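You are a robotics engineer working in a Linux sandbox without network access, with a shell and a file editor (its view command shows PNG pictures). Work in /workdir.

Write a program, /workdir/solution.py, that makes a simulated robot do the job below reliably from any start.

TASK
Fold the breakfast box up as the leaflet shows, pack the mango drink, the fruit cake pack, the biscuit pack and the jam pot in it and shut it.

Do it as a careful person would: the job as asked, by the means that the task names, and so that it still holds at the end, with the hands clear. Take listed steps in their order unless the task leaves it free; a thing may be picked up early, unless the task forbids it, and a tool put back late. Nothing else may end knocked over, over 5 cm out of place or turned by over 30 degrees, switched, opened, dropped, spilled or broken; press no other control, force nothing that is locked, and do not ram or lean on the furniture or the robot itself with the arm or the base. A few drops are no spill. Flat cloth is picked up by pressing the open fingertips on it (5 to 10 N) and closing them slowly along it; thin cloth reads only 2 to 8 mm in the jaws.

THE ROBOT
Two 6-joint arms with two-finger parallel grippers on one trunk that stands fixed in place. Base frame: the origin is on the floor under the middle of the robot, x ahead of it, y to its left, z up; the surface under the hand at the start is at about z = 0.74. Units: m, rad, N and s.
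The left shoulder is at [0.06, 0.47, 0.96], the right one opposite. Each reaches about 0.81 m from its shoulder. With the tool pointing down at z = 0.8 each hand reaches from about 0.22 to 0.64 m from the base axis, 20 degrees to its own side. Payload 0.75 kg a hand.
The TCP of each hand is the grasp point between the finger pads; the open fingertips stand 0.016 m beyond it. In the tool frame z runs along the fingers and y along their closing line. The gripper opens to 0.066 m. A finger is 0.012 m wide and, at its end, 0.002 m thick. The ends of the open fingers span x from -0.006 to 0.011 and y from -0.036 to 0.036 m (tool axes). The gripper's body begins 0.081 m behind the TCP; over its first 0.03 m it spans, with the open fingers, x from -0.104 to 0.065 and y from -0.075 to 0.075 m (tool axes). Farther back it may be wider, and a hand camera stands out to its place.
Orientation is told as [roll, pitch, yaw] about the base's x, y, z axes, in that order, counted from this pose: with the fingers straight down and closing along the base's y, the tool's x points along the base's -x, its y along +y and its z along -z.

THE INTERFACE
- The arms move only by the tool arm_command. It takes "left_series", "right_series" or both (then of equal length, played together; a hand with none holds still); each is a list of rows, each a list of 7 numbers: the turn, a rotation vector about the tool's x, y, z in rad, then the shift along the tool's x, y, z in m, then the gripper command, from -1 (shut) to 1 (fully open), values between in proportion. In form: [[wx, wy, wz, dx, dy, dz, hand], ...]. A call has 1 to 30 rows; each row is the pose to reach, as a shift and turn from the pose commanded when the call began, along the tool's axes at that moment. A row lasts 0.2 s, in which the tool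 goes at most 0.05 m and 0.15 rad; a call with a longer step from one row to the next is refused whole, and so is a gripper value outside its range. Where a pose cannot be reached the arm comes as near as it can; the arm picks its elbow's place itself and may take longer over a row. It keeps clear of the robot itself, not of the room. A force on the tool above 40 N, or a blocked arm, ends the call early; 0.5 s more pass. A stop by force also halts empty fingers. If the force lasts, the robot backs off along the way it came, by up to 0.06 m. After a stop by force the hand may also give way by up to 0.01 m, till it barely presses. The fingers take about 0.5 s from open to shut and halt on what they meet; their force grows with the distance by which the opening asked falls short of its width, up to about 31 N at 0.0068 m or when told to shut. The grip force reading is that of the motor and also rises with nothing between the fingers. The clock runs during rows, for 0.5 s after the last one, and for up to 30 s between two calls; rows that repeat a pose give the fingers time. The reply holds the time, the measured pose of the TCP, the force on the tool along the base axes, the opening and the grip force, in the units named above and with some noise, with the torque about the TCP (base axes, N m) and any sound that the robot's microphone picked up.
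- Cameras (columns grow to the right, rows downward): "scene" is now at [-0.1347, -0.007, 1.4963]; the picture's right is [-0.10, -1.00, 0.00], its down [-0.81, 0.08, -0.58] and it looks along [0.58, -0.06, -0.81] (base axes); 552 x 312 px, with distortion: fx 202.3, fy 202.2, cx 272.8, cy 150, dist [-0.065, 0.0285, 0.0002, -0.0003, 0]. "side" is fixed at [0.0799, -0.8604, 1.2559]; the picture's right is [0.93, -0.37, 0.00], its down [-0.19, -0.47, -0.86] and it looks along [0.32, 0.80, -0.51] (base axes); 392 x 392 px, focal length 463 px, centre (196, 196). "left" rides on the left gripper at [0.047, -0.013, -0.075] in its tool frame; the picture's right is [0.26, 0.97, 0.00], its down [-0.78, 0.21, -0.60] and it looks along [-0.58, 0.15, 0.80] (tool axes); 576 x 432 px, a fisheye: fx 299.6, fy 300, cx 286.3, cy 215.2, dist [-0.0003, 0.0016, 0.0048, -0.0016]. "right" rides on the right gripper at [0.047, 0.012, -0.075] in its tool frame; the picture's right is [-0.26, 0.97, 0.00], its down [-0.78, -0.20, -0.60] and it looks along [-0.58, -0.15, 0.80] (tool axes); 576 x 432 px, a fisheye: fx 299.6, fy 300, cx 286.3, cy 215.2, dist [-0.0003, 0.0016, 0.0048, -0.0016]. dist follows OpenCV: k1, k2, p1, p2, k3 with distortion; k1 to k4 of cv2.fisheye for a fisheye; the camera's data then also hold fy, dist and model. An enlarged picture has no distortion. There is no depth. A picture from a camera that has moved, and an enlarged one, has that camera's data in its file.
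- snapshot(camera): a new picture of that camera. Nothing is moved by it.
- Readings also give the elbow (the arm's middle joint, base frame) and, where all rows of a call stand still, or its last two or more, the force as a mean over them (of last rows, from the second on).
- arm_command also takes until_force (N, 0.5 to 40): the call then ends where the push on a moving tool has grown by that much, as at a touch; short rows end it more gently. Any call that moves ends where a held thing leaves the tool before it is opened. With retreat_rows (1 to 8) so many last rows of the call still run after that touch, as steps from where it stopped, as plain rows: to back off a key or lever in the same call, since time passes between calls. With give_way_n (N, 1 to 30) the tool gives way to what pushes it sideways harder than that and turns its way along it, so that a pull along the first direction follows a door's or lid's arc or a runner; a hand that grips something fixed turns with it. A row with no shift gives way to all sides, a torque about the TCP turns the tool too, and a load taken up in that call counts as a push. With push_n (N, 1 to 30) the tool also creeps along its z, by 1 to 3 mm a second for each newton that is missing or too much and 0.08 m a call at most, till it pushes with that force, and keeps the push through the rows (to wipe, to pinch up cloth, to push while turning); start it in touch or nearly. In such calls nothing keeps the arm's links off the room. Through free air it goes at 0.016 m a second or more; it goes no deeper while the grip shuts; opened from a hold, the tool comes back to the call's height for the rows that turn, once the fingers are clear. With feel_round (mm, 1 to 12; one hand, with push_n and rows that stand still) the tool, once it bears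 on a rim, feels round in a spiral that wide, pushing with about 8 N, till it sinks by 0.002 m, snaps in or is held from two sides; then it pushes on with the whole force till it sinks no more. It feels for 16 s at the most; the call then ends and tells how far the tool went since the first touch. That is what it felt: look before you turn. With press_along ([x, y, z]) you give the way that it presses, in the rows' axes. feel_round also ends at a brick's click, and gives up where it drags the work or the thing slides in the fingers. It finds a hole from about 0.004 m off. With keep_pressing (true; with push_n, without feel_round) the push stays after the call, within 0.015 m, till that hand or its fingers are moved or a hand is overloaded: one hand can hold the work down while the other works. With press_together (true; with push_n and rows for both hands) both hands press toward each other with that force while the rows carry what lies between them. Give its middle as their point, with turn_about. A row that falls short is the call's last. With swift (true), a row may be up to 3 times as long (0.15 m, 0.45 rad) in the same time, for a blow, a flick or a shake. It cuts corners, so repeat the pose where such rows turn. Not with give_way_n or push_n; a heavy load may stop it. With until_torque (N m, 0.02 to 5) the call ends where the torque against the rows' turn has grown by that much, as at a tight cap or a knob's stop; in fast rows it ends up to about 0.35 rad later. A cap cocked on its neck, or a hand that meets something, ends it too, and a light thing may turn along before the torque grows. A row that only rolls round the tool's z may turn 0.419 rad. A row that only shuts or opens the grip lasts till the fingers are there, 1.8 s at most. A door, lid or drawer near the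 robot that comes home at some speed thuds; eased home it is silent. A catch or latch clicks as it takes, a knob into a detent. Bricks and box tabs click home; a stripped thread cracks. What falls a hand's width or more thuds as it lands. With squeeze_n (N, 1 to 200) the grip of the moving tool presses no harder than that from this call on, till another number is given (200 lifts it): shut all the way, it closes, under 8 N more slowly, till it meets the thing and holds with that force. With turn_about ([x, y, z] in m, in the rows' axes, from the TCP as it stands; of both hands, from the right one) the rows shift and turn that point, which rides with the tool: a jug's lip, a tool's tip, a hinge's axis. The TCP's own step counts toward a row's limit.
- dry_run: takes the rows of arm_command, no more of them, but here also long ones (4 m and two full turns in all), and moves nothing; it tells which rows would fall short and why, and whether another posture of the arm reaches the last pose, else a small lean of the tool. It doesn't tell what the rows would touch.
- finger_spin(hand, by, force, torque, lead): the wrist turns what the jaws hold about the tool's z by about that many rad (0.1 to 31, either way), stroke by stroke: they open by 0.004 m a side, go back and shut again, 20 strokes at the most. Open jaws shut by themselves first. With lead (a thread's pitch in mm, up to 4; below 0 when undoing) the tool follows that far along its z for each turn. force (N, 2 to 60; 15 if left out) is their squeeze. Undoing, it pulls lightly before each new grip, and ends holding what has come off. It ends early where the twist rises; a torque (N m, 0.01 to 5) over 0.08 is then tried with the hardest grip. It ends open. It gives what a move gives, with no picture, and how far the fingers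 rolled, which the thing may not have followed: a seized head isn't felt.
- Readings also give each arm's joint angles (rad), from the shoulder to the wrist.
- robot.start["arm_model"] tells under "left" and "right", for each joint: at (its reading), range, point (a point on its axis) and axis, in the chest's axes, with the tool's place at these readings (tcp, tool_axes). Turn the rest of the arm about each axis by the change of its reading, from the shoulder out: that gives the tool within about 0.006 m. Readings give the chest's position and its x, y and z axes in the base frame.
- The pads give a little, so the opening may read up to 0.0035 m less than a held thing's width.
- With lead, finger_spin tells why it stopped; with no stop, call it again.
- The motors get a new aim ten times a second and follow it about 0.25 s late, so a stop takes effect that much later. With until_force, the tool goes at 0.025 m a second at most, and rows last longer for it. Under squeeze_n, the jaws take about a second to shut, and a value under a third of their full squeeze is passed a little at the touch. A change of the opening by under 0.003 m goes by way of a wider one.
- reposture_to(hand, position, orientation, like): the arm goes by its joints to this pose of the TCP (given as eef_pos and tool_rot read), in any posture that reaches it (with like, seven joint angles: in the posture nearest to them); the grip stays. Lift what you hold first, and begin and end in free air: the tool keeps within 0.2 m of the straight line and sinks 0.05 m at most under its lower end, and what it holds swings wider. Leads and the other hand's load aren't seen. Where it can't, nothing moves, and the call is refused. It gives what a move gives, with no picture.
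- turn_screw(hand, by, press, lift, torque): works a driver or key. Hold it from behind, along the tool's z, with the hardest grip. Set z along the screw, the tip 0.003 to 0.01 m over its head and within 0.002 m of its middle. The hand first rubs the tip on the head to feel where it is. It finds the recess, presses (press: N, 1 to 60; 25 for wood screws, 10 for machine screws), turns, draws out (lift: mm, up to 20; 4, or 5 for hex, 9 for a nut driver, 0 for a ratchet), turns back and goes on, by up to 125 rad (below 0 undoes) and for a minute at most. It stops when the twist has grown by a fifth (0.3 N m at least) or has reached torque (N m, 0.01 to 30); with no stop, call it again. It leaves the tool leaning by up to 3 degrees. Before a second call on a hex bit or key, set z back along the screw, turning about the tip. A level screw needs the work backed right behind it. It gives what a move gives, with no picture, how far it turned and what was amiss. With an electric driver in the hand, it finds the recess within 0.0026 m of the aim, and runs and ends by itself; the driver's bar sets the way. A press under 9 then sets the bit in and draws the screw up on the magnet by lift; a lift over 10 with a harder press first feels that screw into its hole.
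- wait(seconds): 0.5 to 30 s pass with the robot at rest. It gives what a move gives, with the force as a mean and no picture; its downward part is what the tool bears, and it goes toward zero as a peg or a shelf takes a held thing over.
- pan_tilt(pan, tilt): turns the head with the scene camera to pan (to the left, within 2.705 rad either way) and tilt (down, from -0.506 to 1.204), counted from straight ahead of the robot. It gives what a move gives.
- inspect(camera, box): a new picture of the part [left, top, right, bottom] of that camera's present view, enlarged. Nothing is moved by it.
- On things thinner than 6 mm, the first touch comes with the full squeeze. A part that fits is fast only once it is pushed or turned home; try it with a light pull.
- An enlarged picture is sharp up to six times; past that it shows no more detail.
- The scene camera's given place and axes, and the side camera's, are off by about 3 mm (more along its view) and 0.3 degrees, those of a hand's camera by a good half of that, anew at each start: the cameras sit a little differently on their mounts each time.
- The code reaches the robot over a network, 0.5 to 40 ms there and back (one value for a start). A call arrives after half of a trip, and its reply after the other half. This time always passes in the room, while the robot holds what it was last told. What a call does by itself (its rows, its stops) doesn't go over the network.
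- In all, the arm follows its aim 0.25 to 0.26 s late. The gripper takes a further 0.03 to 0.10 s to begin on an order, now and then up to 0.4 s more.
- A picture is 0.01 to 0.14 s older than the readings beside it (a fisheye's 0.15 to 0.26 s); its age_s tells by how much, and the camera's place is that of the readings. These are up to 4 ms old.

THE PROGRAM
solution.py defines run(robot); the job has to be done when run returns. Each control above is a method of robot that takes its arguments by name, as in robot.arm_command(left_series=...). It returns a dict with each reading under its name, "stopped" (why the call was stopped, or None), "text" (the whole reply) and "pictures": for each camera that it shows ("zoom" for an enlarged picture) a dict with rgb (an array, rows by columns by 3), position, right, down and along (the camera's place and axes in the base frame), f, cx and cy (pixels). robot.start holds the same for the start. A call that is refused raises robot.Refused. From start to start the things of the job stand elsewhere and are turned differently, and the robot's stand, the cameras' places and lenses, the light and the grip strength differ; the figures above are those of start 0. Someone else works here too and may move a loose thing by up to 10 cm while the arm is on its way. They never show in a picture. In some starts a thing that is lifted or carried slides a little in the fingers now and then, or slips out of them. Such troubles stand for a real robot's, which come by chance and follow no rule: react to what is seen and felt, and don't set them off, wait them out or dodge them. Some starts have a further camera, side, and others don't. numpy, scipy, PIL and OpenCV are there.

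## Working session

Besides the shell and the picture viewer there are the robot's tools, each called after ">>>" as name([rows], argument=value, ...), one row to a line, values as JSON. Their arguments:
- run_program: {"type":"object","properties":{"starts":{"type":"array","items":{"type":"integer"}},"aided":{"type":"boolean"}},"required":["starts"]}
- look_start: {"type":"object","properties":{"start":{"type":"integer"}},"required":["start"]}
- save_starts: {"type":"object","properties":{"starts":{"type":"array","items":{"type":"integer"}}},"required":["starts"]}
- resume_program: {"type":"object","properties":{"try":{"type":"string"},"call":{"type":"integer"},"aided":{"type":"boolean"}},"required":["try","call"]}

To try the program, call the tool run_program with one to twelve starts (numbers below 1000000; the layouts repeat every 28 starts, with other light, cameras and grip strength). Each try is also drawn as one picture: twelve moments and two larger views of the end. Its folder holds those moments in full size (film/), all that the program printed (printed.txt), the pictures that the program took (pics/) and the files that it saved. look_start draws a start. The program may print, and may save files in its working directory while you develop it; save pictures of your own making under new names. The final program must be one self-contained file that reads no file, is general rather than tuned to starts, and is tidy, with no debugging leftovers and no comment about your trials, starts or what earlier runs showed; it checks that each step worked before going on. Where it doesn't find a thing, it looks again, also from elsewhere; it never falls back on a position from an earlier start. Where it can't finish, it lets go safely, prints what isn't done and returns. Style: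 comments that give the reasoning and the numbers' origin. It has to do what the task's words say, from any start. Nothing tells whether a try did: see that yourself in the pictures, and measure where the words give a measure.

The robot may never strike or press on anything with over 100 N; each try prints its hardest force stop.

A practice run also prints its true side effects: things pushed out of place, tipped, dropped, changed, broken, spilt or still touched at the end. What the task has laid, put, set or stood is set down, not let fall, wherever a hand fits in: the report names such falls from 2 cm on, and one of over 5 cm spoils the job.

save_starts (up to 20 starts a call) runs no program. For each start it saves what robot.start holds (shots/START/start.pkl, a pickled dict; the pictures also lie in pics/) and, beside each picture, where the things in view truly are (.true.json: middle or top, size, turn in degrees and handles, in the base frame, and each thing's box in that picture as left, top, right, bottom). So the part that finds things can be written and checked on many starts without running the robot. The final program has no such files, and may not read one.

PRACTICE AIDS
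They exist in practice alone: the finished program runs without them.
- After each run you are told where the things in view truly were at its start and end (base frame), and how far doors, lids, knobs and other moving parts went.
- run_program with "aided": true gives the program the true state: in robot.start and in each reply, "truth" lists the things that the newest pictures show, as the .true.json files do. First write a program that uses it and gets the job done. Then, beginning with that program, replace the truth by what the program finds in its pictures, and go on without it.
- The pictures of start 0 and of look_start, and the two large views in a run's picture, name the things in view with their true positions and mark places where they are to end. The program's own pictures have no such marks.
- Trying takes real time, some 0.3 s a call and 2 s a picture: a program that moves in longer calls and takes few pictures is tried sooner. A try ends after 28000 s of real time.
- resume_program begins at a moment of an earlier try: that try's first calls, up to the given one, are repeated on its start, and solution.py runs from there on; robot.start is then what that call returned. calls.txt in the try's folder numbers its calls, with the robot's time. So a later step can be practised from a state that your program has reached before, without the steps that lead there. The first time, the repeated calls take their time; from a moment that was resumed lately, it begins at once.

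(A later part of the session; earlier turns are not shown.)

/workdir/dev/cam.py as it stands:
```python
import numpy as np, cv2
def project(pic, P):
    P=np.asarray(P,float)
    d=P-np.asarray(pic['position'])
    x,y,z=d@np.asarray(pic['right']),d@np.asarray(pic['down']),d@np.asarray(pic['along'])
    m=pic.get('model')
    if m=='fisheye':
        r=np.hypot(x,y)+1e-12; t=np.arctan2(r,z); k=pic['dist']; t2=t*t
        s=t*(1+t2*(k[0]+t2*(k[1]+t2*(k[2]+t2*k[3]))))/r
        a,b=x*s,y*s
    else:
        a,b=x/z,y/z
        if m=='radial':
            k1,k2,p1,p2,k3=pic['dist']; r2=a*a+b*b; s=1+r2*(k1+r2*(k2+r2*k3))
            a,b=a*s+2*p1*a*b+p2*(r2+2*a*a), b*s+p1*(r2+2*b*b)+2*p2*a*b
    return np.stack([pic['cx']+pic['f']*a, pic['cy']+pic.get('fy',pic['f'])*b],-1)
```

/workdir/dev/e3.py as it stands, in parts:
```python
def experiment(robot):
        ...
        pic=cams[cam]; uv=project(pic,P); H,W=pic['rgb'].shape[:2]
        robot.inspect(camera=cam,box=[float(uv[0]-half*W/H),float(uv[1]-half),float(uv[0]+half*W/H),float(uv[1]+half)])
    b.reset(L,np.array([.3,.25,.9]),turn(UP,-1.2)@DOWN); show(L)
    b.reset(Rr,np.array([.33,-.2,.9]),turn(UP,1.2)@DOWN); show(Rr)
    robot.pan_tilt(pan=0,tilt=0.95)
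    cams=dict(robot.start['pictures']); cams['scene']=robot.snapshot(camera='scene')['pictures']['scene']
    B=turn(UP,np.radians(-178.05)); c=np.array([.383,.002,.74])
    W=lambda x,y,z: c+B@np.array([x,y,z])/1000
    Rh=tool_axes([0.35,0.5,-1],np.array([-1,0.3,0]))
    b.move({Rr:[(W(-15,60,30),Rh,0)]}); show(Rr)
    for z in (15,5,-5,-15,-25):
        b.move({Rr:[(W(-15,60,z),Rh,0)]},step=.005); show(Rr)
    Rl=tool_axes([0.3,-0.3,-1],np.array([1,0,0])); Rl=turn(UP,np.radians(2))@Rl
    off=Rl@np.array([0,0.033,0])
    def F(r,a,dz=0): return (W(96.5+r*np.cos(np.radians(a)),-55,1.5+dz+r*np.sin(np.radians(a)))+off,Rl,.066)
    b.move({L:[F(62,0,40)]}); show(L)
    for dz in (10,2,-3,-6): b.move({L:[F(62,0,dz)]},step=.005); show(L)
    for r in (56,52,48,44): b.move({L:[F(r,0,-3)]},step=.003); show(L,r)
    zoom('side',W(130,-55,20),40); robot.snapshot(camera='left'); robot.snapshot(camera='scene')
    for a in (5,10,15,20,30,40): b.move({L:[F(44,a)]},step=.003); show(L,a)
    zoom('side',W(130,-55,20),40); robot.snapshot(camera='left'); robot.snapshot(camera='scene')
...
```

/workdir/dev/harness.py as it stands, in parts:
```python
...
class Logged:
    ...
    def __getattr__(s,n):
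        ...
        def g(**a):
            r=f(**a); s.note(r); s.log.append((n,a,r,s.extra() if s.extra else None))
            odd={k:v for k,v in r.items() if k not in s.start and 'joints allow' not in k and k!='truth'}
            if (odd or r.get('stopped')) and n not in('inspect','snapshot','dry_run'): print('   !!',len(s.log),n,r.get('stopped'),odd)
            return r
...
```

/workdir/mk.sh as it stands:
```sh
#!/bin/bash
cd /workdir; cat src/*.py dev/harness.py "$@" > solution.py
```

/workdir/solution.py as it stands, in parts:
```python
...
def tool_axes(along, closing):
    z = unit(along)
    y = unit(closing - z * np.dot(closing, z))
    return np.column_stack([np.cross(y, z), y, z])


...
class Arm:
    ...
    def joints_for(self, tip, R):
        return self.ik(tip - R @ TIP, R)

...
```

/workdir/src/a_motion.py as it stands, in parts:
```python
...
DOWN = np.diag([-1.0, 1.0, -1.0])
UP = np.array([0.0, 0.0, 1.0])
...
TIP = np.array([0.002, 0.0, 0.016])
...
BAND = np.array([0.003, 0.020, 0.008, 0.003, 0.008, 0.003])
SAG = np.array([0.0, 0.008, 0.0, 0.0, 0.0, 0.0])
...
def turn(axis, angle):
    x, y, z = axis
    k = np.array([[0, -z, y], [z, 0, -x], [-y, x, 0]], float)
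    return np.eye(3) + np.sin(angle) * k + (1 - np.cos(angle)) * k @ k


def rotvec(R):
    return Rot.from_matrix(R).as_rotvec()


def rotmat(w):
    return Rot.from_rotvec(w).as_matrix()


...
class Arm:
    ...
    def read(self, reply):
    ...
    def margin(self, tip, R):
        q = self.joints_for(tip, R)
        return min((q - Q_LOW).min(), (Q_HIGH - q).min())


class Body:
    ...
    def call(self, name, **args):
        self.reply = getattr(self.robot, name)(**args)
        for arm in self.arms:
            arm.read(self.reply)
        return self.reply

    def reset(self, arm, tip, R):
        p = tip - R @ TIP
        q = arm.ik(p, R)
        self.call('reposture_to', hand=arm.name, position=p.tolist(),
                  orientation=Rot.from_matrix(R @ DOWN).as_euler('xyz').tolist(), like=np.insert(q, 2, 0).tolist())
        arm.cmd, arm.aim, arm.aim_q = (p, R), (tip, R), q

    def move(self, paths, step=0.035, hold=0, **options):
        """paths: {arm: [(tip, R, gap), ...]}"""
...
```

>>> run_program(starts=[4], aided=true)

```text
start 4: the program ran to its end; ended at 4 s after 4 calls; force stops 0; side effects: none; picture: runs/006_start4/film.png
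truly, at the start (base frame, m): breakfast box middle [0.383, 0.002, 0.741], turned -178.0 degrees; mango drink middle [0.31, 0.485, 0.756], turned 27.0 degrees; breakfast box inside top [0.383, 0.0, 0.743], turned -178.0 degrees; fruit cake pack middle [0.453, 0.283, 0.756], turned 178.0 degrees; biscuit pack middle [0.321, -0.413, 0.753], turned 177.0 degrees; jam pot middle [0.415, -0.443, 0.757], turned 177.0 degrees; breakfast box inner wall middle [0.377, 0.176, 0.741], turned to -0.0 degrees (shut 90.0, open 0.0); breakfast box wall top middle [0.378, 0.148, 0.741], turned to -0.0 degrees (shut 90.0, open 0.0); breakfast box front wall middle [0.379, 0.119, 0.741], turned to -0.0 degrees (shut 90.0, open 0.0); breakfast box right front ear middle [0.257, 0.115, 0.741], turned to -0.0 degrees (shut 90.0, open 0.0); breakfast box left front ear middle [0.501, 0.123, 0.741], turned to -0.0 degrees (shut 90.0, open 0.0); breakfast box lid middle [0.391, -0.227, 0.741], turned to 0.0 degrees (shut 90.0, open 0.0); breakfast box left lid wing middle [0.503, -0.227, 0.741], turned to 0.0 degrees (shut 90.0, open 0.0); breakfast box back wall middle [0.387, -0.115, 0.741], turned to -0.0 degrees (shut 90.0, open 0.0); breakfast box lid flap middle [0.395, -0.335, 0.741], turned to 0.0 degrees (shut 90.0, open 0.0); breakfast box right lid wing middle [0.279, -0.234, 0.741], turned to 0.0 degrees (shut 90.0, open 0.0)
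truly, at the end (base frame, m): breakfast box middle [0.383, 0.002, 0.741], turned -178.0 degrees; mango drink middle [0.31, 0.485, 0.756], turned 27.0 degrees; breakfast box inside top [0.383, 0.0, 0.743], turned -178.0 degrees; fruit cake pack middle [0.453, 0.283, 0.756], turned 178.0 degrees; biscuit pack middle [0.321, -0.413, 0.753], turned 177.0 degrees; jam pot middle [0.415, -0.443, 0.757], turned 177.0 degrees; breakfast box right lid wing middle [0.279, -0.234, 0.741], turned to 0.0 degrees (shut 90.0, open 0.0); breakfast box lid middle [0.391, -0.227, 0.741], turned to 0.0 degrees (shut 90.0, open 0.0); breakfast box back wall middle [0.387, -0.115, 0.741], turned to -0.0 degrees (shut 90.0, open 0.0); breakfast box right back ear middle [0.265, -0.119, 0.741], turned to 0.0 degrees (shut 90.0, open 0.0); breakfast box inner wall middle [0.377, 0.176, 0.741], turned to -0.0 degrees (shut 90.0, open 0.0); breakfast box wall top middle [0.378, 0.148, 0.741], turned to -0.0 degrees (shut 90.0, open 0.0); breakfast box right front ear middle [0.257, 0.115, 0.741], turned to -0.0 degrees (shut 90.0, open 0.0); breakfast box lid flap middle [0.395, -0.335, 0.741], turned to 0.0 degrees (shut 90.0, open 0.0); breakfast box front wall middle [0.379, 0.119, 0.741], turned to -0.0 degrees (shut 90.0, open 0.0); breakfast box left lid wing middle [0.503, -0.227, 0.741], turned to 0.0 degrees (shut 90.0, open 0.0)
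truly, parts that move: breakfast box inner wall turns from 90 (shut) to 0 (open) degrees: -0 at the start, -0 to -0 on the way, -0 at the end; breakfast box wall top turns from 90 (shut) to 0 (open) degrees: -0 at the start, -0 to -0 on the way, -0 at the end; breakfast box front wall turns from 90 (shut) to 0 (open) degrees: -0 at the start, -0 to -0 on the way, -0 at the end; breakfast box right front ear turns from 90 (shut) to 0 (open) degrees: -0 at the start, -0 to -0 on the way, -0 at the end; breakfast box left front ear turns from 90 (shut) to 0 (open) degrees: -0 at the start, -0 to -0 on the way, -0 at the end; breakfast box lid turns from 90 (shut) to 0 (open) degrees: 0 at the start, 0 to 0 on the way, 0 at the end; breakfast box left lid wing turns from 90 (shut) to 0 (open) degrees: 0 at the start, 0 to 0 on the way, 0 at the end; breakfast box back wall turns from 90 (shut) to 0 (open) degrees: -0 at the start, -0 to -0 on the way, -0 at the end
/workdir/runs/006_start4 True
 l 1.6 [0.2991 0.2522 0.8901] e [-0.9  2.2 -9.9] F [ 5.1 -4.8 -0.6]  ([0.383, 0.002, 0.741], -178.0, 0)
 r 3.1 [ 0.3296 -0.2017  0.8907] e [-0.4 -1.7 -9.3] F [3.1 3.5 1. ]  ([0.383, 0.002, 0.741], -178.0, 0)
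Traceback (most recent call last):
  File "solution.py", line 171, in run
    try: experiment(LG)
         ~~~~~~~~~~^^^^
  File "solution.py", line 206, in experiment
    b.move({Rr:[(W(-15,60,30),Rh,0)]}); show(Rr)
    ~~~~~~^^^^^^^^^^^^^^^^^^^^^^^^^^^^
  File "solution.py", line 132, in move
    raise Failed(f'the {arm.name} hand cannot reach {p} {arm.joints_for(p, R)}')
<run_path>.Failed: the right hand cannot reach [ 0.4    -0.0575  0.77  ] [ 0.8622  0.6002  1.7867  0.2411  0.2149 -0.5944]
```

```bash
cd /workdir && sed -i 's/tool_axes(\[0.35,0.5,-1\]/tool_axes([0.0,0.4,-1]/' dev/e3.py && ./mk.sh dev/cam.py dev/e3.py && python3 -c "
from solution import *
st=pickle.load(open('shots/4/start.pkl','rb'))
L=Arm('left',st)
for al in ([.3,-.3,-1],[.3,0,-1],[.45,-.1,-1]):
  print(L.joints_for(np.array([.26,.055,.74]),tool_axes(al,np.array([1,0,0]))),L.joints_for(np.array([.33,.055,.78]),tool_axes(al,np.array([1,0,0]))))
print(L.q,st['left_joint angles'])
"; sed -i 's/tool_axes(\[0.3,-0.3,-1\]/tool_axes([0.35,-0.05,-1]/' dev/e3.py && ./mk.sh dev/cam.py dev/e3.py
```

```text
[ 1.1965  0.5566  1.963  -0.5666  0.295   0.1843] [ 1.0387  0.5221  1.8283 -0.2466  0.4126 -0.2836]
[ 1.2514  0.6545  1.7147 -0.4244  0.7242 -0.0062] [ 1.1082  0.6338  1.5787 -0.3565  0.8284 -0.2333]
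[ 1.2967  0.6226  1.8355 -0.7207  0.5931  0.3355] [ 1.1419  0.5821  1.725  -0.5858  0.6484  0.0319]
[ 0.7349  0.2501  1.4944 -0.0007  1.4098  0.734 ] [0.735, 0.25, 0.0, 1.496, 0.0, 1.408, 0.733]
```

>>> run_program(starts=[4], aided=true)

```text
start 4: the program ran to its end; ended at 49 s after 43 calls; force stops 0; side effects: hk box is still touched; picture: runs/007_start4/film.png
truly, at the start (base frame, m): breakfast box middle [0.383, 0.002, 0.741], turned -178.0 degrees; mango drink middle [0.31, 0.485, 0.756], turned 27.0 degrees; breakfast box inside top [0.383, 0.0, 0.743], turned -178.0 degrees; fruit cake pack middle [0.453, 0.283, 0.756], turned 178.0 degrees; biscuit pack middle [0.321, -0.413, 0.753], turned 177.0 degrees; jam pot middle [0.415, -0.443, 0.757], turned 177.0 degrees; breakfast box inner wall middle [0.377, 0.176, 0.741], turned to -0.0 degrees (shut 90.0, open 0.0); breakfast box wall top middle [0.378, 0.148, 0.741], turned to -0.0 degrees (shut 90.0, open 0.0); breakfast box front wall middle [0.379, 0.119, 0.741], turned to -0.0 degrees (shut 90.0, open 0.0); breakfast box right front ear middle [0.257, 0.115, 0.741], turned to -0.0 degrees (shut 90.0, open 0.0); breakfast box left front ear middle [0.501, 0.123, 0.741], turned to -0.0 degrees (shut 90.0, open 0.0); breakfast box lid middle [0.391, -0.227, 0.741], turned to 0.0 degrees (shut 90.0, open 0.0); breakfast box left lid wing middle [0.503, -0.227, 0.741], turned to 0.0 degrees (shut 90.0, open 0.0); breakfast box back wall middle [0.387, -0.115, 0.741], turned to -0.0 degrees (shut 90.0, open 0.0); breakfast box lid flap middle [0.395, -0.335, 0.741], turned to 0.0 degrees (shut 90.0, open 0.0); breakfast box right lid wing middle [0.279, -0.234, 0.741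], turned to 0.0 degrees (shut 90.0, open 0.0)
truly, at the end (base frame, m): breakfast box middle [0.4, 0.02, 0.741], turned -178.0 degrees; mango drink middle [0.31, 0.485, 0.756], turned 27.0 degrees; breakfast box inside top [0.4, 0.019, 0.743], turned -178.0 degrees; fruit cake pack middle [0.453, 0.283, 0.756], turned 178.0 degrees; biscuit pack middle [0.321, -0.413, 0.753], turned 177.0 degrees; jam pot middle [0.415, -0.443, 0.757], turned 177.0 degrees; breakfast box back wall middle [0.403, -0.097, 0.742], turned to 0.3 degrees (shut 90.0, open 0.0); breakfast box left back ear middle [0.525, -0.092, 0.742], turned to 0.2 degrees (shut 90.0, open 0.0); breakfast box right side middle [0.277, 0.017, 0.742], turned to 0.1 degrees (shut 90.0, open 0.0); breakfast box left side middle [0.522, 0.024, 0.742], turned to 0.1 degrees (shut 90.0, open 0.0); breakfast box right front ear middle [0.274, 0.134, 0.742], turned to -0.0 degrees (shut 90.0, open 0.0); breakfast box right back ear middle [0.281, -0.1, 0.742], turned to 0.1 degrees (shut 90.0, open 0.0); breakfast box lid middle [0.407, -0.209, 0.742], turned to -0.3 degrees (shut 90.0, open 0.0); breakfast box left lid wing middle [0.519, -0.209, 0.742], turned to 0.0 degrees (shut 90.0, open 0.0); breakfast box front wall middle [0.396, 0.138, 0.742], turned to 0.8 degrees (shut 90.0, open 0.0); breakfast box right lid wing middle [0.295, -0.216, 0.742], turned to 0.0 degrees (shut 90.0, open 0.0)
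truly, parts that move: breakfast box inner wall turns from 90 (shut) to 0 (open) degrees: -0 at the start, -0 to -0 on the way, -0 at the end; breakfast box wall top turns from 90 (shut) to 0 (open) degrees: -0 at the start, -0 to -0 on the way, -0 at the end; breakfast box front wall turns from 90 (shut) to 0 (open) degrees: -0 at the start, -0 to 0.8 on the way, 0.8 at the end; breakfast box right front ear turns from 90 (shut) to 0 (open) degrees: -0 at the start, -0 to -0 on the way, -0 at the end; breakfast box left front ear turns from 90 (shut) to 0 (open) degrees: -0 at the start, -0 to -0 on the way, -0 at the end; breakfast box lid turns from 90 (shut) to 0 (open) degrees: 0 at the start, -0.3 to 0 on the way, -0.3 at the end; breakfast box left lid wing turns from 90 (shut) to 0 (open) degrees: 0 at the start, 0 to 0 on the way, 0 at the end; breakfast box back wall turns from 90 (shut) to 0 (open) degrees: -0 at the start, -0 to 0.3 on the way, 0.3 at the end
1.1 12.  44.4] F [-1.5  4.1  2.9]  ([0.398, 0.018, 0.741], -178.0, 0)
56 l 16.5 [0.2626 0.0629 0.7974] e [ 2.8  9.5 48. ] F [-1.2  0.4 -4.6]  ([0.398, 0.018, 0.741], -178.0, 0)
52 l 17.4 [0.2656 0.0627 0.7977] e [ 1.8  9.1 48.3] F [-1.4  1.   1.6]  ([0.398, 0.018, 0.741], -178.0, 0)
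48 l 18.4 [0.2683 0.0639 0.7967] e [ 0.5 10.3 47.4] F [-1.8  5.   2. ]  ([0.398, 0.019, 0.741], -178.0, 0)
44 l 19.3 [0.2738 0.0638 0.7957] e [ 2.  10.  46.3] F [-2.5  6.5  2.3]  ([0.398, 0.019, 0.741], -178.0, 0)
5 l 20.4 [0.2759 0.0635 0.8023] e [ 3.9  9.7 46.1] F [ 0.2  1.5 -4.6]  ([0.398, 0.019, 0.741], -178.0, 0)
10 l 21.3 [0.276  0.0635 0.8065] e [ 3.5  9.6 46.5] F [ 0.5  1.5 -4.1]  ([0.398, 0.019, 0.741], -178.0, 0)
15 l 22.2 [0.2766 0.0628 0.8106] e [ 3.3  8.9 46.9] F [-0.9 -0.1 -4.7]  ([0.398, 0.019, 0.741], -178.0, 0)
20 l 23.1 [0.2767 0.0624 0.8137] e [ 2.3  8.5 46.3] F [ 0.   0.6 -4.4]  ([0.398, 0.019, 0.741], -178.0, 0)
30 l 24.2 [0.281  0.0634 0.8201] e [ 3.3  9.4 45.8] F [-0.5  0.7 -4.6]  ([0.398, 0.019, 0.741], -178.0, 0)
40 l 25.3 [0.2849 0.0638 0.8266] e [ 2.8  9.6 46. ] F [-0.7  0.7 -5.1]  ([0.399, 0.019, 0.741], -178.0, 0)
50 l 26.7 [0.2928 0.0664 0.8277] e [ 1.4 11.9 46.2] F [-3.2  6.1  0.5]  ([0.399, 0.019, 0.741], -178.0, 0)
60 l 27.8 [0.3005 0.0661 0.8287] e [ 2.2 11.4 46. ] F [-3.7  7.8  0.1]  ([0.399, 0.019, 0.741], -178.0, 0)
75 l 29.1 [0.3089 0.0669 0.8311] e [ 2.1 11.9 44.9] F [-3.6  6.9  0. ]  ([0.399, 0.02, 0.741], -178.0, 0)
85 l 30.3 [0.3146 0.0662 0.8322] e [ 1.8 11.  45. ] F [-3.4  7.8  0.1]  ([0.399, 0.02, 0.741], -178.0, 0)
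85 l 32.1 [0.2591 0.0642 0.8346] e [ 3.9 10.9 47.3] F [ 3.1 -8.5 -3.1]  ([0.399, 0.02, 0.741], -178.0, 0)
   !! 40 wait None {'left_mean force': [2.87, -7.37, -2.62], 'right_mean force': [-7.75, -8.36, 33.78]}
 l 33.6 [0.2586 0.0646 0.8349] e [ 3.4 11.3 47.6] F [ 2.4 -7.3 -2.2]  ([0.399, 0.02, 0.741], -178.0, 0)
   !! 41 wait None {'left_mean force': [2.53, -6.64, -2.46], 'right_mean force': [-7.41, -8.2, 33.65]}
 l 36.1 [0.2583 0.0649 0.8348] e [ 3.1 11.6 47.5] F [ 1.6 -6.3 -2.3]  ([0.399, 0.02, 0.741], -178.0, 0)
   !! 42 wait None {'left_mean force': [1.88, -5.42, -2.69], 'right_mean force': [-7.33, -7.99, 33.87]}
 l 40.6 [0.2579 0.0653 0.8353] e [ 2.7 12.  48. ] F [ 1.7 -4.  -3. ]  ([0.399, 0.02, 0.741], -178.0, 0)
   !! 43 wait None {'left_mean force': [1.58, -3.94, -2.28], 'right_mean force': [-6.85, -7.57, 33.73]}
 l 49.1 [0.2576 0.0651 0.8365] e [ 2.4 11.9 49.2] F [ 0.7 -3.6 -1.8]  ([0.4, 0.02, 0.741], -178.0, 0)
```

```bash
cd /workdir && head -16 runs/007_start4/printed.txt | cut -c1-330
```

```text
/workdir/runs/007_start4 True
 l 1.6 [0.2991 0.2522 0.8901] e [-0.9  2.2 -9.9] F [ 5.1 -4.8 -0.6]  ([0.383, 0.002, 0.741], -178.0, 0)
 r 3.1 [ 0.3296 -0.2017  0.8907] e [-0.4 -1.7 -9.3] F [3.1 3.5 1. ]  ([0.383, 0.002, 0.741], -178.0, 0)
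 r 5.8 [ 0.3964 -0.0648  0.7574] e [ -3.6  -7.3 -12.6] F [-3.9 -3.7  1.7]  ([0.383, 0.002, 0.741], -178.0, 0)
 r 6.9 [ 0.3964 -0.0626  0.7442] e [ -3.6  -5.1 -10.8] F [-5.3 -5.5  4.3]  ([0.384, 0.002, 0.741], -178.0, 0)
 r 7.8 [ 0.3998 -0.0586  0.7438] e [-0.2 -1.1 -1.2] F [-5.8 -6.9 12.9]  ([0.387, 0.006, 0.741], -178.0, 0)
 r 8.8 [ 0.4028 -0.0548  0.7436] e [2.7 2.6 8.6] F [-8.5 -9.3 21.7]  ([0.39, 0.01, 0.741], -178.0, 0)
 r 9.7 [ 0.4061 -0.0509  0.7437] e [ 6.1  6.6 18.7] F [-11.1 -11.5  28.6]  ([0.393, 0.014, 0.741], -178.0, 0)
 r 10.6 [ 0.4094 -0.0474  0.7438] e [ 9.4 10.1 28.8] F [-12.6 -13.7  34.1]  ([0.397, 0.017, 0.741], -178.0, 0)
   !! 11 arm_command None {'left hand out of reach, approached as far as the arm can': "row 7 (row 7: the arm would meet the robot's body; short by 0.012 m and 0.017 rad)"}
 l 12.6 [0.2528 0.0661 0.7908] e [-1.1 12.9 -1.6] F [-1.6  6.9  1.7]  ([0.397, 0.018, 0.741], -178.0, 0)
   !! 12 arm_command None {'left hand out of reach, approached as far as the arm can': "row 1 (row 1: the arm would meet the robot's body; short by 0.01 m and 0.017 rad)"}
 l 13.3 [0.2529 0.0658 0.7907] e [-1.  12.6 28.3] F [-1.6  6.5  1.5]  ([0.397, 0.018, 0.741], -178.0, 0)
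   !! 13 arm_command None {'left hand out of reach, approached as far as the arm can': "row 1 (row 1: the arm would meet the robot's body; short by 0.005 m and 0.0 rad)"}
 l 14.0 [0.2529 0.0656 0.7908] e [-1.  12.4 36.4] F [-1.6  4.7  2.2]  ([0.397, 0.018, 0.741], -178.0, 0)
   !! 14 arm_command None {'left hand out of reach, approached as far as the arm can': "row 1 (row 1: the arm would meet the robot's body; short by 0.005 m and 0.0 rad)"}
```

```bash
cd /workdir && python3 - <<'E'
import re
s=open('src/a_motion.py').read()
s=s.replace("arm.cmd, arm.aim, arm.aim_q = (p, R), (tip, R), q","arm.cmd, arm.aim, arm.aim_q = (arm.p, arm.R), (arm.tip, arm.R), arm.q")
open('src/a_motion.py','w').write(s)
s=open('dev/harness.py').read()
s=s.replace("'joints allow' not in k and","'joints allow' not in k and 'mean force' not in k and")
open('dev/harness.py','w').write(s)
E
cat > dev/e4.py <<'E'
def experiment(robot):
    BAND[:]=0; SAG[:]=0
    b=Body(robot); L,Rr=b.arms
    robot.extra=lambda:[(a.cmd,a.aim,a.aim_q.copy()) for a in b.arms]
    park={a:[(np.array([.36,.40*a.side,.92]),turn(UP,-a.side*.3)@DOWN,.066)] for a in b.arms}
    b.move(park)
    robot.pan_tilt(pan=0,tilt=0.95)
    sc=robot.snapshot(camera='scene')['pictures']['scene']
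    for P,half in (([.4,0,.74],55),([.4,.15,.74],36),([.4,-.15,.74],36)):
        uv=project(sc,P); half*=sc['f']/210; robot.inspect(camera='scene',box=[float(uv[0]-half*1.77),float(uv[1]-half),float(uv[0]+half*1.77),float(uv[1]+half)])
    rng=np.random.default_rng(int(robot.start['left_eef_pos'][0]*1e4))
    def dry(a,tip,R):
        p0,R0=a.cmd; p=tip-R@TIP
        return robot.dry_run(**{a.name+'_series':[[*rotvec(R0.T@R).tolist(),*(R0.T@(p-p0)).tolist(),1]]})
    print(dry(L,np.array([.4,.1,.8]),DOWN)); print(dry(L,np.array([.15,.1,.8]),DOWN))
    def ok(a,p,R):
        p0,R0=a.aim; w=rotvec(R0.T@R)
        return all(a.margin(p0+(p-p0)*t,R0@rotmat(w*t))>0.02 for t in np.linspace(0,1,30)) and (p-R[:,2]*.13)[0]>.29 and p[2]>.795
    for a in b.arms:
        for k in range(12):
            while True:
                p=np.array([rng.uniform(.3,.52),a.side*rng.uniform(-.08,.2),rng.uniform(.80,.88)])
                R=rotmat(np.r_[rng.uniform(-.55,.55,2),0])@turn(UP,a.side*rng.uniform(-2,.5))@DOWN
                if ok(a,p,R): break
            b.move({a:[(p,R,.066)]}); b.call('wait',seconds=.5); robot.snapshot(camera=a.name)
            for j in range(3):
                while True:
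                    p2=p+rng.normal(size=3)*.012; R2=rotmat(rng.normal(size=3)*.04)@R
                    if ok(a,p2,R2): break
                p,R=p2,R2; b.move({a:[(p,R,.066)]},step=.006)
        for gap in (.033,0):
            b.move({a:[(p,R,gap)]},hold=2); robot.snapshot(camera=a.name)
        for x,y,al in ((.37,.02,[0,0,-1]),(.45,.1,[.3,0,-1])):
            R=tool_axes(al,np.array([a.side*.7,.7,0]))
            b.move({a:[(np.array([x,y*a.side,.8]),R,0)]})
            for z in (.76,.75,.745,.74,.735,.73,.72,.73,.74,.8): b.move({a:[(np.array([x,y*a.side,z]),R,0)]},step=.01); z in(.75,.72) and robot.snapshot(camera=a.name)
        b.move({a:park[a]})
E
./mk.sh dev/cam.py dev/e4.py
```

```text
(no output)
```

>>> run_program(starts=[4,7,20], aided=true)

```text
start 4: the program ran to its end; ended at 229 s after 214 calls; force stops 0; side effects: none; picture: runs/008_start4/film.png
truly, at the start (base frame, m): breakfast box middle [0.383, 0.002, 0.741], turned -178.0 degrees; mango drink middle [0.31, 0.485, 0.756], turned 27.0 degrees; breakfast box inside top [0.383, 0.0, 0.743], turned -178.0 degrees; fruit cake pack middle [0.453, 0.283, 0.756], turned 178.0 degrees; biscuit pack middle [0.321, -0.413, 0.753], turned 177.0 degrees; jam pot middle [0.415, -0.443, 0.757], turned 177.0 degrees; breakfast box inner wall middle [0.377, 0.176, 0.741], turned to -0.0 degrees (shut 90.0, open 0.0); breakfast box wall top middle [0.378, 0.148, 0.741], turned to -0.0 degrees (shut 90.0, open 0.0); breakfast box front wall middle [0.379, 0.119, 0.741], turned to -0.0 degrees (shut 90.0, open 0.0); breakfast box right front ear middle [0.257, 0.115, 0.741], turned to -0.0 degrees (shut 90.0, open 0.0); breakfast box left front ear middle [0.501, 0.123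, 0.741], turned to -0.0 degrees (shut 90.0, open 0.0); breakfast box lid middle [0.391, -0.227, 0.741], turned to 0.0 degrees (shut 90.0, open 0.0); breakfast box left lid wing middle [0.503, -0.227, 0.741], turned to 0.0 degrees (shut 90.0, open 0.0); breakfast box back wall middle [0.387, -0.115, 0.741], turned to -0.0 degrees (shut 90.0, open 0.0); breakfast box lid flap middle [0.395, -0.335, 0.741], turned to 0.0 degrees (shut 90.0, open 0.0); breakfast box right lid wing middle [0.279, -0.234, 0.741], turned to 0.0 degrees (shut 90.0, open 0.0)
truly, at the end (base frame, m): breakfast box middle [0.385, 0.003, 0.741], turned -178.0 degrees; mango drink middle [0.31, 0.485, 0.756], turned 27.0 degrees; breakfast box inside top [0.385, 0.001, 0.743], turned -178.0 degrees; fruit cake pack middle [0.453, 0.283, 0.756], turned 178.0 degrees; biscuit pack middle [0.321, -0.413, 0.753], turned 177.0 degrees; jam pot middle [0.415, -0.443, 0.757], turned 177.0 degrees; breakfast box lid flap middle [0.397, -0.333, 0.741], turned to 0.0 degrees (shut 90.0, open 0.0); breakfast box lid middle [0.393, -0.226, 0.741], turned to -0.0 degrees (shut 90.0, open 0.0); breakfast box right lid wing middle [0.281, -0.234, 0.742], turned to 0.1 degrees (shut 90.0, open 0.0); breakfast box left lid wing middle [0.505, -0.225, 0.742], turned to 0.1 degrees (shut 90.0, open 0.0); breakfast box inner wall middle [0.378, 0.178, 0.742], turned to 0.0 degrees (shut 90.0, open 0.0); breakfast box wall top middle [0.379, 0.149, 0.742], turned to 0.1 degrees (shut 90.0, open 0.0); breakfast box front wall middle [0.38, 0.12, 0.742], turned to 0.1 degrees (shut 90.0, open 0.0); breakfast box back wall middle [0.389, -0.114, 0.741], turned to 0.0 degrees (shut 90.0, open 0.0); breakfast box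 right back ear middle [0.267, -0.118, 0.742], turned to 0.2 degrees (shut 90.0, open 0.0); breakfast box right front ear middle [0.258, 0.116, 0.742], turned to 0.1 degrees (shut 90.0, open 0.0)
truly, parts that move: breakfast box inner wall turns from 90 (shut) to 0 (open) degrees: -0 at the start, -0 to -0 on the way, 0 at the end; breakfast box wall top turns from 90 (shut) to 0 (open) degrees: -0 at the start, -0 to 0.1 on the way, 0.1 at the end; breakfast box front wall turns from 90 (shut) to 0 (open) degrees: -0 at the start, -0 to 0.2 on the way, 0.1 at the end; breakfast box right front ear turns from 90 (shut) to 0 (open) degrees: -0 at the start, -0 to 0.1 on the way, 0.1 at the end; breakfast box left front ear turns from 90 (shut) to 0 (open) degrees: -0 at the start, -0 to 0.2 on the way, 0.2 at the end; breakfast box lid turns from 90 (shut) to 0 (open) degrees: 0 at the start, 0 to 0 on the way, -0 at the end; breakfast box left lid wing turns from 90 (shut) to 0 (open) degrees: 0 at the start, 0 to 0.1 on the way, 0.1 at the end; breakfast box back wall turns from 90 (shut) to 0 (open) degrees: -0 at the start, -0.2 to 0.1 on the way, 0 at the end
 0.283, 0.756], 'size': [0.08, 0.05, 0.032], 'yaw': 178.0, 'tilt': 0, 'foot_top_z': [0.74, 0.772]}, {'name': 'biscuit pack', 'centre': [0.321, -0.413, 0.753], 'size': [0.075, 0.045, 0.026], 'yaw': 177.0, 'tilt': 0, 'foot_top_z': [0.74, 0.766]}, {'name': 'jam pot', 'centre': [0.415, -0.443, 0.757], 'size': [0.043, 0.043, 0.035], 'yaw': 177.0, 'tilt': 0, 'foot_top_z': [0.74, 0.775]}, {'name': 'breakfast box lid flap', 'centre': [0.395, -0.335, 0.741], 'handles': [[0.395, -0.349, 0.741]], 'moves': 'turns', 'axis': [-1.0, -0.03, 0.0], 'pivot': [0.394, -0.314, 0.741], 'now': 0.0, 'shut_open': [90.0, 0.0]}, {'name':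 'breakfast box lid', 'centre': [0.391, -0.227, 0.741], 'moves': 'turns', 'axis': [-1.0, -0.03, 0.0], 'pivot': [0.388, -0.141, 0.741], 'now': 0.0, 'shut_open': [90.0, 0.0]}, {'name': 'breakfast box right lid wing', 'centre': [0.279, -0.234, 0.741], 'handles': [[0.264, -0.247, 0.741]], 'moves': 'turns', 'axis': [-0.03, 1.0, 0.0], 'pivot': [0.299, -0.231, 0.741], 'now': 0.0, 'shut_open': [90.0, 0.0]}, {'name': 'breakfast box inner wall', 'centre': [0.377, 0.176, 0.741], 'handles': [[0.377, 0.193, 0.741]], 'moves': 'turns', 'axis': [1.0, 0.03, 0.0], 'pivot': [0.378, 0.151, 0.741], 'now': -0.0, 'shut_open': [90.0, 0.0]}, {'name': 'breakfast box left lid wing', 'centre': [0.503, -0.227, 0.741], 'handles': [[0.518, -0.238, 0.741]], 'moves': 'turns', 'axis': [0.03, -1.0, 0.0], 'pivot': [0.483, -0.224, 0.741], 'now': 0.0, 'shut_open': [90.0, 0.0]}, {'name': 'breakfast box wall top', 'centre': [0.378, 0.148, 0.741], 'moves': 'turns', 'axis': [1.0, 0.03, 0.0], 'pivot': [0.378, 0.144, 0.741], 'now': -0.0, 'shut_open': [90.0, 0.0]}, {'name': 'breakfast box front wall', 'centre': [0.379, 0.119, 0.741], 'moves': 'turns', 'axis': [1.0, 0.03, 0.0], 'pivot': [0.38, 0.093, 0.741], 'now': -0.0, 'shut_open': [90.0, 0.0]}, {'name': 'breakfast box back wall', 'centre': [0.387, -0.115, 0.741], 'moves': 'turns', 'axis': [-1.0, -0.03, 0.0], 'pivot': [0.386, -0.09, 0.741], 'now': -0.0, 'shut_open': [90.0, 0.0]}, {'name': 'breakfast box right back ear', 'centre': [0.265, -0.119, 0.741], 'handles': [[0.27, -0.141, 0.741]], 'moves': 'turns', 'axis': [-1.0, -0.03, 0.0], 'pivot': [0.263, -0.091, 0.741], 'now': 0.0, 'shut_open': [90.0, 0.0]}, {'name': 'breakfast box right front ear', 'centre': [0.257, 0.115, 0.741], 'handles': [[0.261, 0.138, 0.741]], 'moves': 'turns', 'axis': [1.0, 0.03, 0.0], 'pivot':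 [0.257, 0.086, 0.741], 'now': -0.0, 'shut_open': [90.0, 0.0]}], 'pictures': {}}

start 7: the program ran to its end; ended at 233 s after 214 calls; force stops 0; side effects: none; picture: runs/008_start7/film.png
truly, at the start (base frame, m): breakfast box middle [0.462, 0.07, 0.741], turned -175.0 degrees; mango drink middle [0.319, 0.318, 0.756], turned 78.0 degrees; breakfast box inside top [0.462, 0.068, 0.743], turned -175.0 degrees; fruit cake pack middle [0.329, 0.442, 0.756], turned -48.0 degrees; biscuit pack middle [0.327, -0.371, 0.753], turned -134.0 degrees; jam pot middle [0.445, -0.479, 0.757], turned 174.0 degrees; breakfast box inner wall middle [0.446, 0.244, 0.741], turned to -0.0 degrees (shut 90.0, open 0.0); breakfast box wall top middle [0.448, 0.215, 0.741], turned to -0.0 degrees (shut 90.0, open 0.0); breakfast box front wall middle [0.451, 0.187, 0.741], turned to -0.0 degrees (shut 90.0, open 0.0); breakfast box right lid wing middle [0.373, -0.172, 0.741], turned to 0.0 degrees (shut 90.0, open 0.0); breakfast box right back ear middle [0.352, -0.058, 0.741], turned to 0.0 degrees (shut 90.0, open 0.0); breakfast box right front ear middle [0.329, 0.175, 0.741], turned to -0.0 degrees (shut 90.0, open 0.0); breakfast box left front ear middle [0.572, 0.198, 0.741], turned to -0.0 degrees (shut 90.0, open 0.0); breakfast box lid middle [0.484, -0.158, 0.741], turned to 0.0 degrees (shut 90.0, open 0.0); breakfast box back wall middle [0.473, -0.047, 0.741], turned to -0.0 degrees (shut 90.0, open 0.0); breakfast box right side middle [0.341, 0.058, 0.741], turned to 0.0 degrees (shut 90.0, open 0.0)
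truly, at the end (base frame, m): breakfast box middle [0.461, 0.068, 0.742], turned -174.0 degrees; mango drink middle [0.319, 0.318, 0.756], turned 78.0 degrees; breakfast box inside top [0.461, 0.066, 0.743], turned -174.0 degrees; fruit cake pack middle [0.329, 0.442, 0.756], turned -48.0 degrees; biscuit pack middle [0.327, -0.371, 0.753], turned -134.0 degrees; jam pot middle [0.445, -0.479, 0.757], turned 174.0 degrees; breakfast box inner wall middle [0.444, 0.241, 0.742], turned to -0.0 degrees (shut 90.0, open 0.0); breakfast box lid flap middle [0.495, -0.267, 0.742], turned to 0.0 degrees (shut 90.0, open 0.0); breakfast box wall top middle [0.447, 0.213, 0.742], turned to -0.0 degrees (shut 90.0, open 0.0); breakfast box right lid wing middle [0.373, -0.175, 0.742], turned to 0.2 degrees (shut 90.0, open 0.0); breakfast box right front ear middle [0.328, 0.172, 0.742], turned to 0.0 degrees (shut 90.0, open 0.0); breakfast box front wall middle [0.45, 0.184, 0.742], turned to 0.1 degrees (shut 90.0, open 0.0); breakfast box lid middle [0.484, -0.16, 0.741], turned to 0.0 degrees (shut 90.0, open 0.0); breakfast box left front ear middle [0.571, 0.197, 0.742], turned to 0.0 degrees (shut 90.0, open 0.0); breakfast box right back ear middle [0.351, -0.061, 0.742], turned to 0.3 degrees (shut 90.0, open 0.0); breakfast box left lid wing middle [0.596, -0.153, 0.742], turned to 0.2 degrees (shut 90.0, open 0.0)
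truly, parts that move: breakfast box inner wall turns from 90 (shut) to 0 (open) degrees: -0 at the start, -0 to -0 on the way, -0 at the end; breakfast box wall top turns from 90 (shut) to 0 (open) degrees: -0 at the start, -0 to -0 on the way, -0 at the end; breakfast box front wall turns from 90 (shut) to 0 (open) degrees: -0 at the start, -0 to 0.2 on the way, 0.1 at the end; breakfast box right lid wing turns from 90 (shut) to 0 (open) degrees: 0 at the start, 0 to 0.2 on the way, 0.2 at the end; breakfast box right back ear turns from 90 (shut) to 0 (open) degrees: 0 at the start, 0 to 0.3 on the way, 0.3 at the end; breakfast box right front ear turns from 90 (shut) to 0 (open) degrees: -0 at the start, -0 to -0 on the way, 0 at the end; breakfast box left front ear turns from 90 (shut) to 0 (open) degrees: -0 at the start, -0 to -0 on the way, 0 at the end; breakfast box lid turns from 90 (shut) to 0 (open) degrees: 0 at the start, -0.1 to 0.1 on the way, 0 at the end
.08, 0.05, 0.032], 'yaw': -48.0, 'tilt': 0, 'foot_top_z': [0.74, 0.772]}, {'name': 'biscuit pack', 'centre': [0.327, -0.371, 0.753], 'size': [0.075, 0.045, 0.026], 'yaw': -134.0, 'tilt': 0, 'foot_top_z': [0.74, 0.766]}, {'name': 'jam pot', 'centre': [0.445, -0.479, 0.757], 'size': [0.043, 0.043, 0.035], 'yaw': 174.0, 'tilt': 0, 'foot_top_z': [0.74, 0.775]}, {'name': 'breakfast box inner wall', 'centre': [0.446, 0.244, 0.741], 'handles': [[0.444, 0.261, 0.741]], 'moves': 'turns', 'axis': [1.0, 0.1, 0.0], 'pivot': [0.448, 0.218, 0.741], 'now': -0.0, 'shut_open': [90.0, 0.0]}, {'name': 'breakfast box lid flap', 'centre': [0.494, -0.265, 0.741], 'handles': [[0.495, -0.279, 0.741]], 'moves': 'turns', 'axis': [-1.0, -0.1, 0.0], 'pivot': [0.492, -0.244, 0.741], 'now': 0.0, 'shut_open': [90.0, 0.0]}, {'name':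 'breakfast box wall top', 'centre': [0.448, 0.215, 0.741], 'moves': 'turns', 'axis': [1.0, 0.1, 0.0], 'pivot': [0.449, 0.212, 0.741], 'now': -0.0, 'shut_open': [90.0, 0.0]}, {'name': 'breakfast box right lid wing', 'centre': [0.373, -0.172, 0.741], 'handles': [[0.359, -0.186, 0.741]], 'moves': 'turns', 'axis': [-0.1, 1.0, 0.0], 'pivot': [0.392, -0.167, 0.741], 'now': 0.0, 'shut_open': [90.0, 0.0]}, {'name': 'breakfast box right front ear', 'centre': [0.329, 0.175, 0.741], 'handles': [[0.332, 0.198, 0.741]], 'moves': 'turns', 'axis': [1.0, 0.1, 0.0], 'pivot': [0.332, 0.146, 0.741], 'now': -0.0, 'shut_open': [90.0, 0.0]}, {'name': 'breakfast box front wall', 'centre': [0.451, 0.187, 0.741], 'moves': 'turns', 'axis': [1.0, 0.1, 0.0], 'pivot': [0.453, 0.161, 0.741], 'now': -0.0, 'shut_open': [90.0, 0.0]}, {'name': 'breakfast box lid', 'centre': [0.484, -0.158, 0.741], 'moves': 'turns', 'axis': [-1.0, -0.1, 0.0], 'pivot': [0.476, -0.072, 0.741], 'now': 0.0, 'shut_open': [90.0, 0.0]}, {'name': 'breakfast box left front ear', 'centre': [0.572, 0.198, 0.741], 'handles': [[0.56, 0.22, 0.741]], 'moves': 'turns', 'axis': [1.0, 0.1, 0.0], 'pivot': [0.576, 0.169, 0.741], 'now': -0.0, 'shut_open': [90.0, 0.0]}, {'name': 'breakfast box right back ear', 'centre': [0.352, -0.058, 0.741], 'handles': [[0.358, -0.08, 0.741]], 'moves': 'turns', 'axis': [-1.0, -0.1, 0.0], 'pivot': [0.348, -0.03, 0.741], 'now': 0.0, 'shut_open': [90.0, 0.0]}, {'name': 'breakfast box left lid wing', 'centre': [0.596, -0.151, 0.741], 'handles': [[0.612, -0.161, 0.741]], 'moves': 'turns', 'axis': [0.1, -1.0, 0.0], 'pivot': [0.576, -0.15, 0.741], 'now': 0.0, 'shut_open': [90.0, 0.0]}], 'pictures': {}}

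start 20: the program ran to its end; ended at 234 s after 214 calls; force stops 0; side effects: none; picture: runs/008_start20/film.png
truly, at the start (base frame, m): breakfast box middle [0.436, 0.033, 0.741], turned -175.0 degrees; mango drink middle [0.348, 0.32, 0.756], turned -20.0 degrees; breakfast box inside top [0.437, 0.031, 0.743], turned -175.0 degrees; fruit cake pack middle [0.458, 0.301, 0.756], turned 39.0 degrees; biscuit pack middle [0.368, -0.412, 0.753], turned -47.0 degrees; jam pot middle [0.588, -0.349, 0.757], turned -81.0 degrees; breakfast box right front ear middle [0.305, 0.14, 0.741], turned to -0.0 degrees (shut 90.0, open 0.0); breakfast box front wall middle [0.427, 0.15, 0.741], turned to -0.0 degrees (shut 90.0, open 0.0); breakfast box wall top middle [0.424, 0.179, 0.741], turned to -0.0 degrees (shut 90.0, open 0.0); breakfast box right side middle [0.315, 0.023, 0.741], turned to 0.0 degrees (shut 90.0, open 0.0); breakfast box inner wall middle [0.422, 0.207, 0.741], turned to -0.0 degrees (shut 90.0, open 0.0); breakfast box right back ear middle [0.325, -0.093, 0.741], turned to 0.0 degrees (shut 90.0, open 0.0); breakfast box right lid wing middle [0.344, -0.208, 0.741], turned to 0.0 degrees (shut 90.0, open 0.0); breakfast box back wall middle [0.446, -0.084, 0.741], turned to -0.0 degrees (shut 90.0, open 0.0); breakfast box lid middle [0.455, -0.195, 0.741], turned to 0.0 degrees (shut 90.0, open 0.0); breakfast box left front ear middle [0.548, 0.16, 0.741], turned to -0.0 degrees (shut 90.0, open 0.0)
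truly, at the end (base frame, m): breakfast box middle [0.433, 0.033, 0.742], turned -175.0 degrees; mango drink middle [0.348, 0.32, 0.756], turned -20.0 degrees; breakfast box inside top [0.434, 0.031, 0.743], turned -175.0 degrees; fruit cake pack middle [0.458, 0.301, 0.756], turned 39.0 degrees; biscuit pack middle [0.368, -0.412, 0.753], turned -47.0 degrees; jam pot middle [0.588, -0.349, 0.757], turned -81.0 degrees; breakfast box lid flap middle [0.463, -0.303, 0.741], turned to 0.0 degrees (shut 90.0, open 0.0); breakfast box right lid wing middle [0.342, -0.209, 0.742], turned to 0.1 degrees (shut 90.0, open 0.0); breakfast box inner wall middle [0.418, 0.207, 0.742], turned to -0.0 degrees (shut 90.0, open 0.0); breakfast box lid middle [0.453, -0.196, 0.741], turned to 0.0 degrees (shut 90.0, open 0.0); breakfast box wall top middle [0.421, 0.178, 0.742], turned to -0.0 degrees (shut 90.0, open 0.0); breakfast box front wall middle [0.423, 0.15, 0.742], turned to 0.1 degrees (shut 90.0, open 0.0); breakfast box right front ear middle [0.302, 0.139, 0.742], turned to 0.0 degrees (shut 90.0, open 0.0); breakfast box left lid wing middle [0.565, -0.189, 0.742], turned to 0.0 degrees (shut 90.0, open 0.0); breakfast box left front ear middle [0.545, 0.16, 0.742], turned to 0.0 degrees (shut 90.0, open 0.0); breakfast box right back ear middle [0.322, -0.094, 0.742], turned to 0.1 degrees (shut 90.0, open 0.0)
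truly, parts that move: breakfast box right front ear turns from 90 (shut) to 0 (open) degrees: -0 at the start, -0 to -0 on the way, 0 at the end; breakfast box front wall turns from 90 (shut) to 0 (open) degrees: -0 at the start, -0 to 0.1 on the way, 0.1 at the end; breakfast box wall top turns from 90 (shut) to 0 (open) degrees: -0 at the start, -0 to -0 on the way, -0 at the end; breakfast box right side turns from 90 (shut) to 0 (open) degrees: 0 at the start, 0 to 0.1 on the way, 0.1 at the end; breakfast box inner wall turns from 90 (shut) to 0 (open) degrees: -0 at the start, -0 to -0 on the way, -0 at the end; breakfast box right back ear turns from 90 (shut) to 0 (open) degrees: 0 at the start, 0 to 0.1 on the way, 0.1 at the end; breakfast box right lid wing turns from 90 (shut) to 0 (open) degrees: 0 at the start, 0 to 0.1 on the way, 0.1 at the end; breakfast box back wall turns from 90 (shut) to 0 (open) degrees: -0 at the start, -0.1 to 0.1 on the way, -0 at the end
05, 0.032], 'yaw': 39.0, 'tilt': 0, 'foot_top_z': [0.74, 0.772]}, {'name': 'biscuit pack', 'centre': [0.368, -0.412, 0.753], 'size': [0.075, 0.045, 0.026], 'yaw': -47.0, 'tilt': 0, 'foot_top_z': [0.74, 0.766]}, {'name': 'jam pot', 'centre': [0.588, -0.349, 0.757], 'size': [0.043, 0.043, 0.035], 'yaw': -81.0, 'tilt': 0, 'foot_top_z': [0.74, 0.775]}, {'name': 'breakfast box lid flap', 'centre': [0.464, -0.302, 0.741], 'handles': [[0.465, -0.316, 0.741]], 'moves': 'turns', 'axis': [-1.0, -0.08, 0.0], 'pivot': [0.463, -0.281, 0.741], 'now': 0.0, 'shut_open': [90.0, 0.0]}, {'name': 'breakfast box right lid wing', 'centre': [0.344, -0.208, 0.741], 'handles': [[0.33, -0.221, 0.741]], 'moves': 'turns', 'axis': [-0.08, 1.0, 0.0], 'pivot': [0.364, -0.203, 0.741], 'now': 0.0, 'shut_open': [90.0, 0.0]}, {'name':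 'breakfast box inner wall', 'centre': [0.422, 0.207, 0.741], 'handles': [[0.421, 0.224, 0.741]], 'moves': 'turns', 'axis': [1.0, 0.08, 0.0], 'pivot': [0.424, 0.182, 0.741], 'now': -0.0, 'shut_open': [90.0, 0.0]}, {'name': 'breakfast box lid', 'centre': [0.455, -0.195, 0.741], 'moves': 'turns', 'axis': [-1.0, -0.08, 0.0], 'pivot': [0.448, -0.109, 0.741], 'now': 0.0, 'shut_open': [90.0, 0.0]}, {'name': 'breakfast box wall top', 'centre': [0.424, 0.179, 0.741], 'moves': 'turns', 'axis': [1.0, 0.08, 0.0], 'pivot': [0.425, 0.175, 0.741], 'now': -0.0, 'shut_open': [90.0, 0.0]}, {'name': 'breakfast box front wall', 'centre': [0.427, 0.15, 0.741], 'moves': 'turns', 'axis': [1.0, 0.08, 0.0], 'pivot': [0.429, 0.124, 0.741], 'now': -0.0, 'shut_open': [90.0, 0.0]}, {'name': 'breakfast box right front ear', 'centre': [0.305, 0.14, 0.741], 'handles': [[0.308, 0.163, 0.741]], 'moves': 'turns', 'axis': [1.0, 0.08, 0.0], 'pivot': [0.307, 0.111, 0.741], 'now': -0.0, 'shut_open': [90.0, 0.0]}, {'name': 'breakfast box left lid wing', 'centre': [0.567, -0.189, 0.741], 'handles': [[0.583, -0.2, 0.741]], 'moves': 'turns', 'axis': [0.08, -1.0, 0.0], 'pivot': [0.547, -0.188, 0.741], 'now': 0.0, 'shut_open': [90.0, 0.0]}, {'name': 'breakfast box left front ear', 'centre': [0.548, 0.16, 0.741], 'handles': [[0.536, 0.182, 0.741]], 'moves': 'turns', 'axis': [1.0, 0.08, 0.0], 'pivot': [0.551, 0.131, 0.741], 'now': -0.0, 'shut_open': [90.0, 0.0]}, {'name': 'breakfast box right back ear', 'centre': [0.325, -0.093, 0.741], 'handles': [[0.331, -0.115, 0.741]], 'moves': 'turns', 'axis': [-1.0, -0.08, 0.0], 'pivot': [0.321, -0.065, 0.741], 'now': 0.0, 'shut_open': [90.0, 0.0]}], 'pictures': {}}
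```

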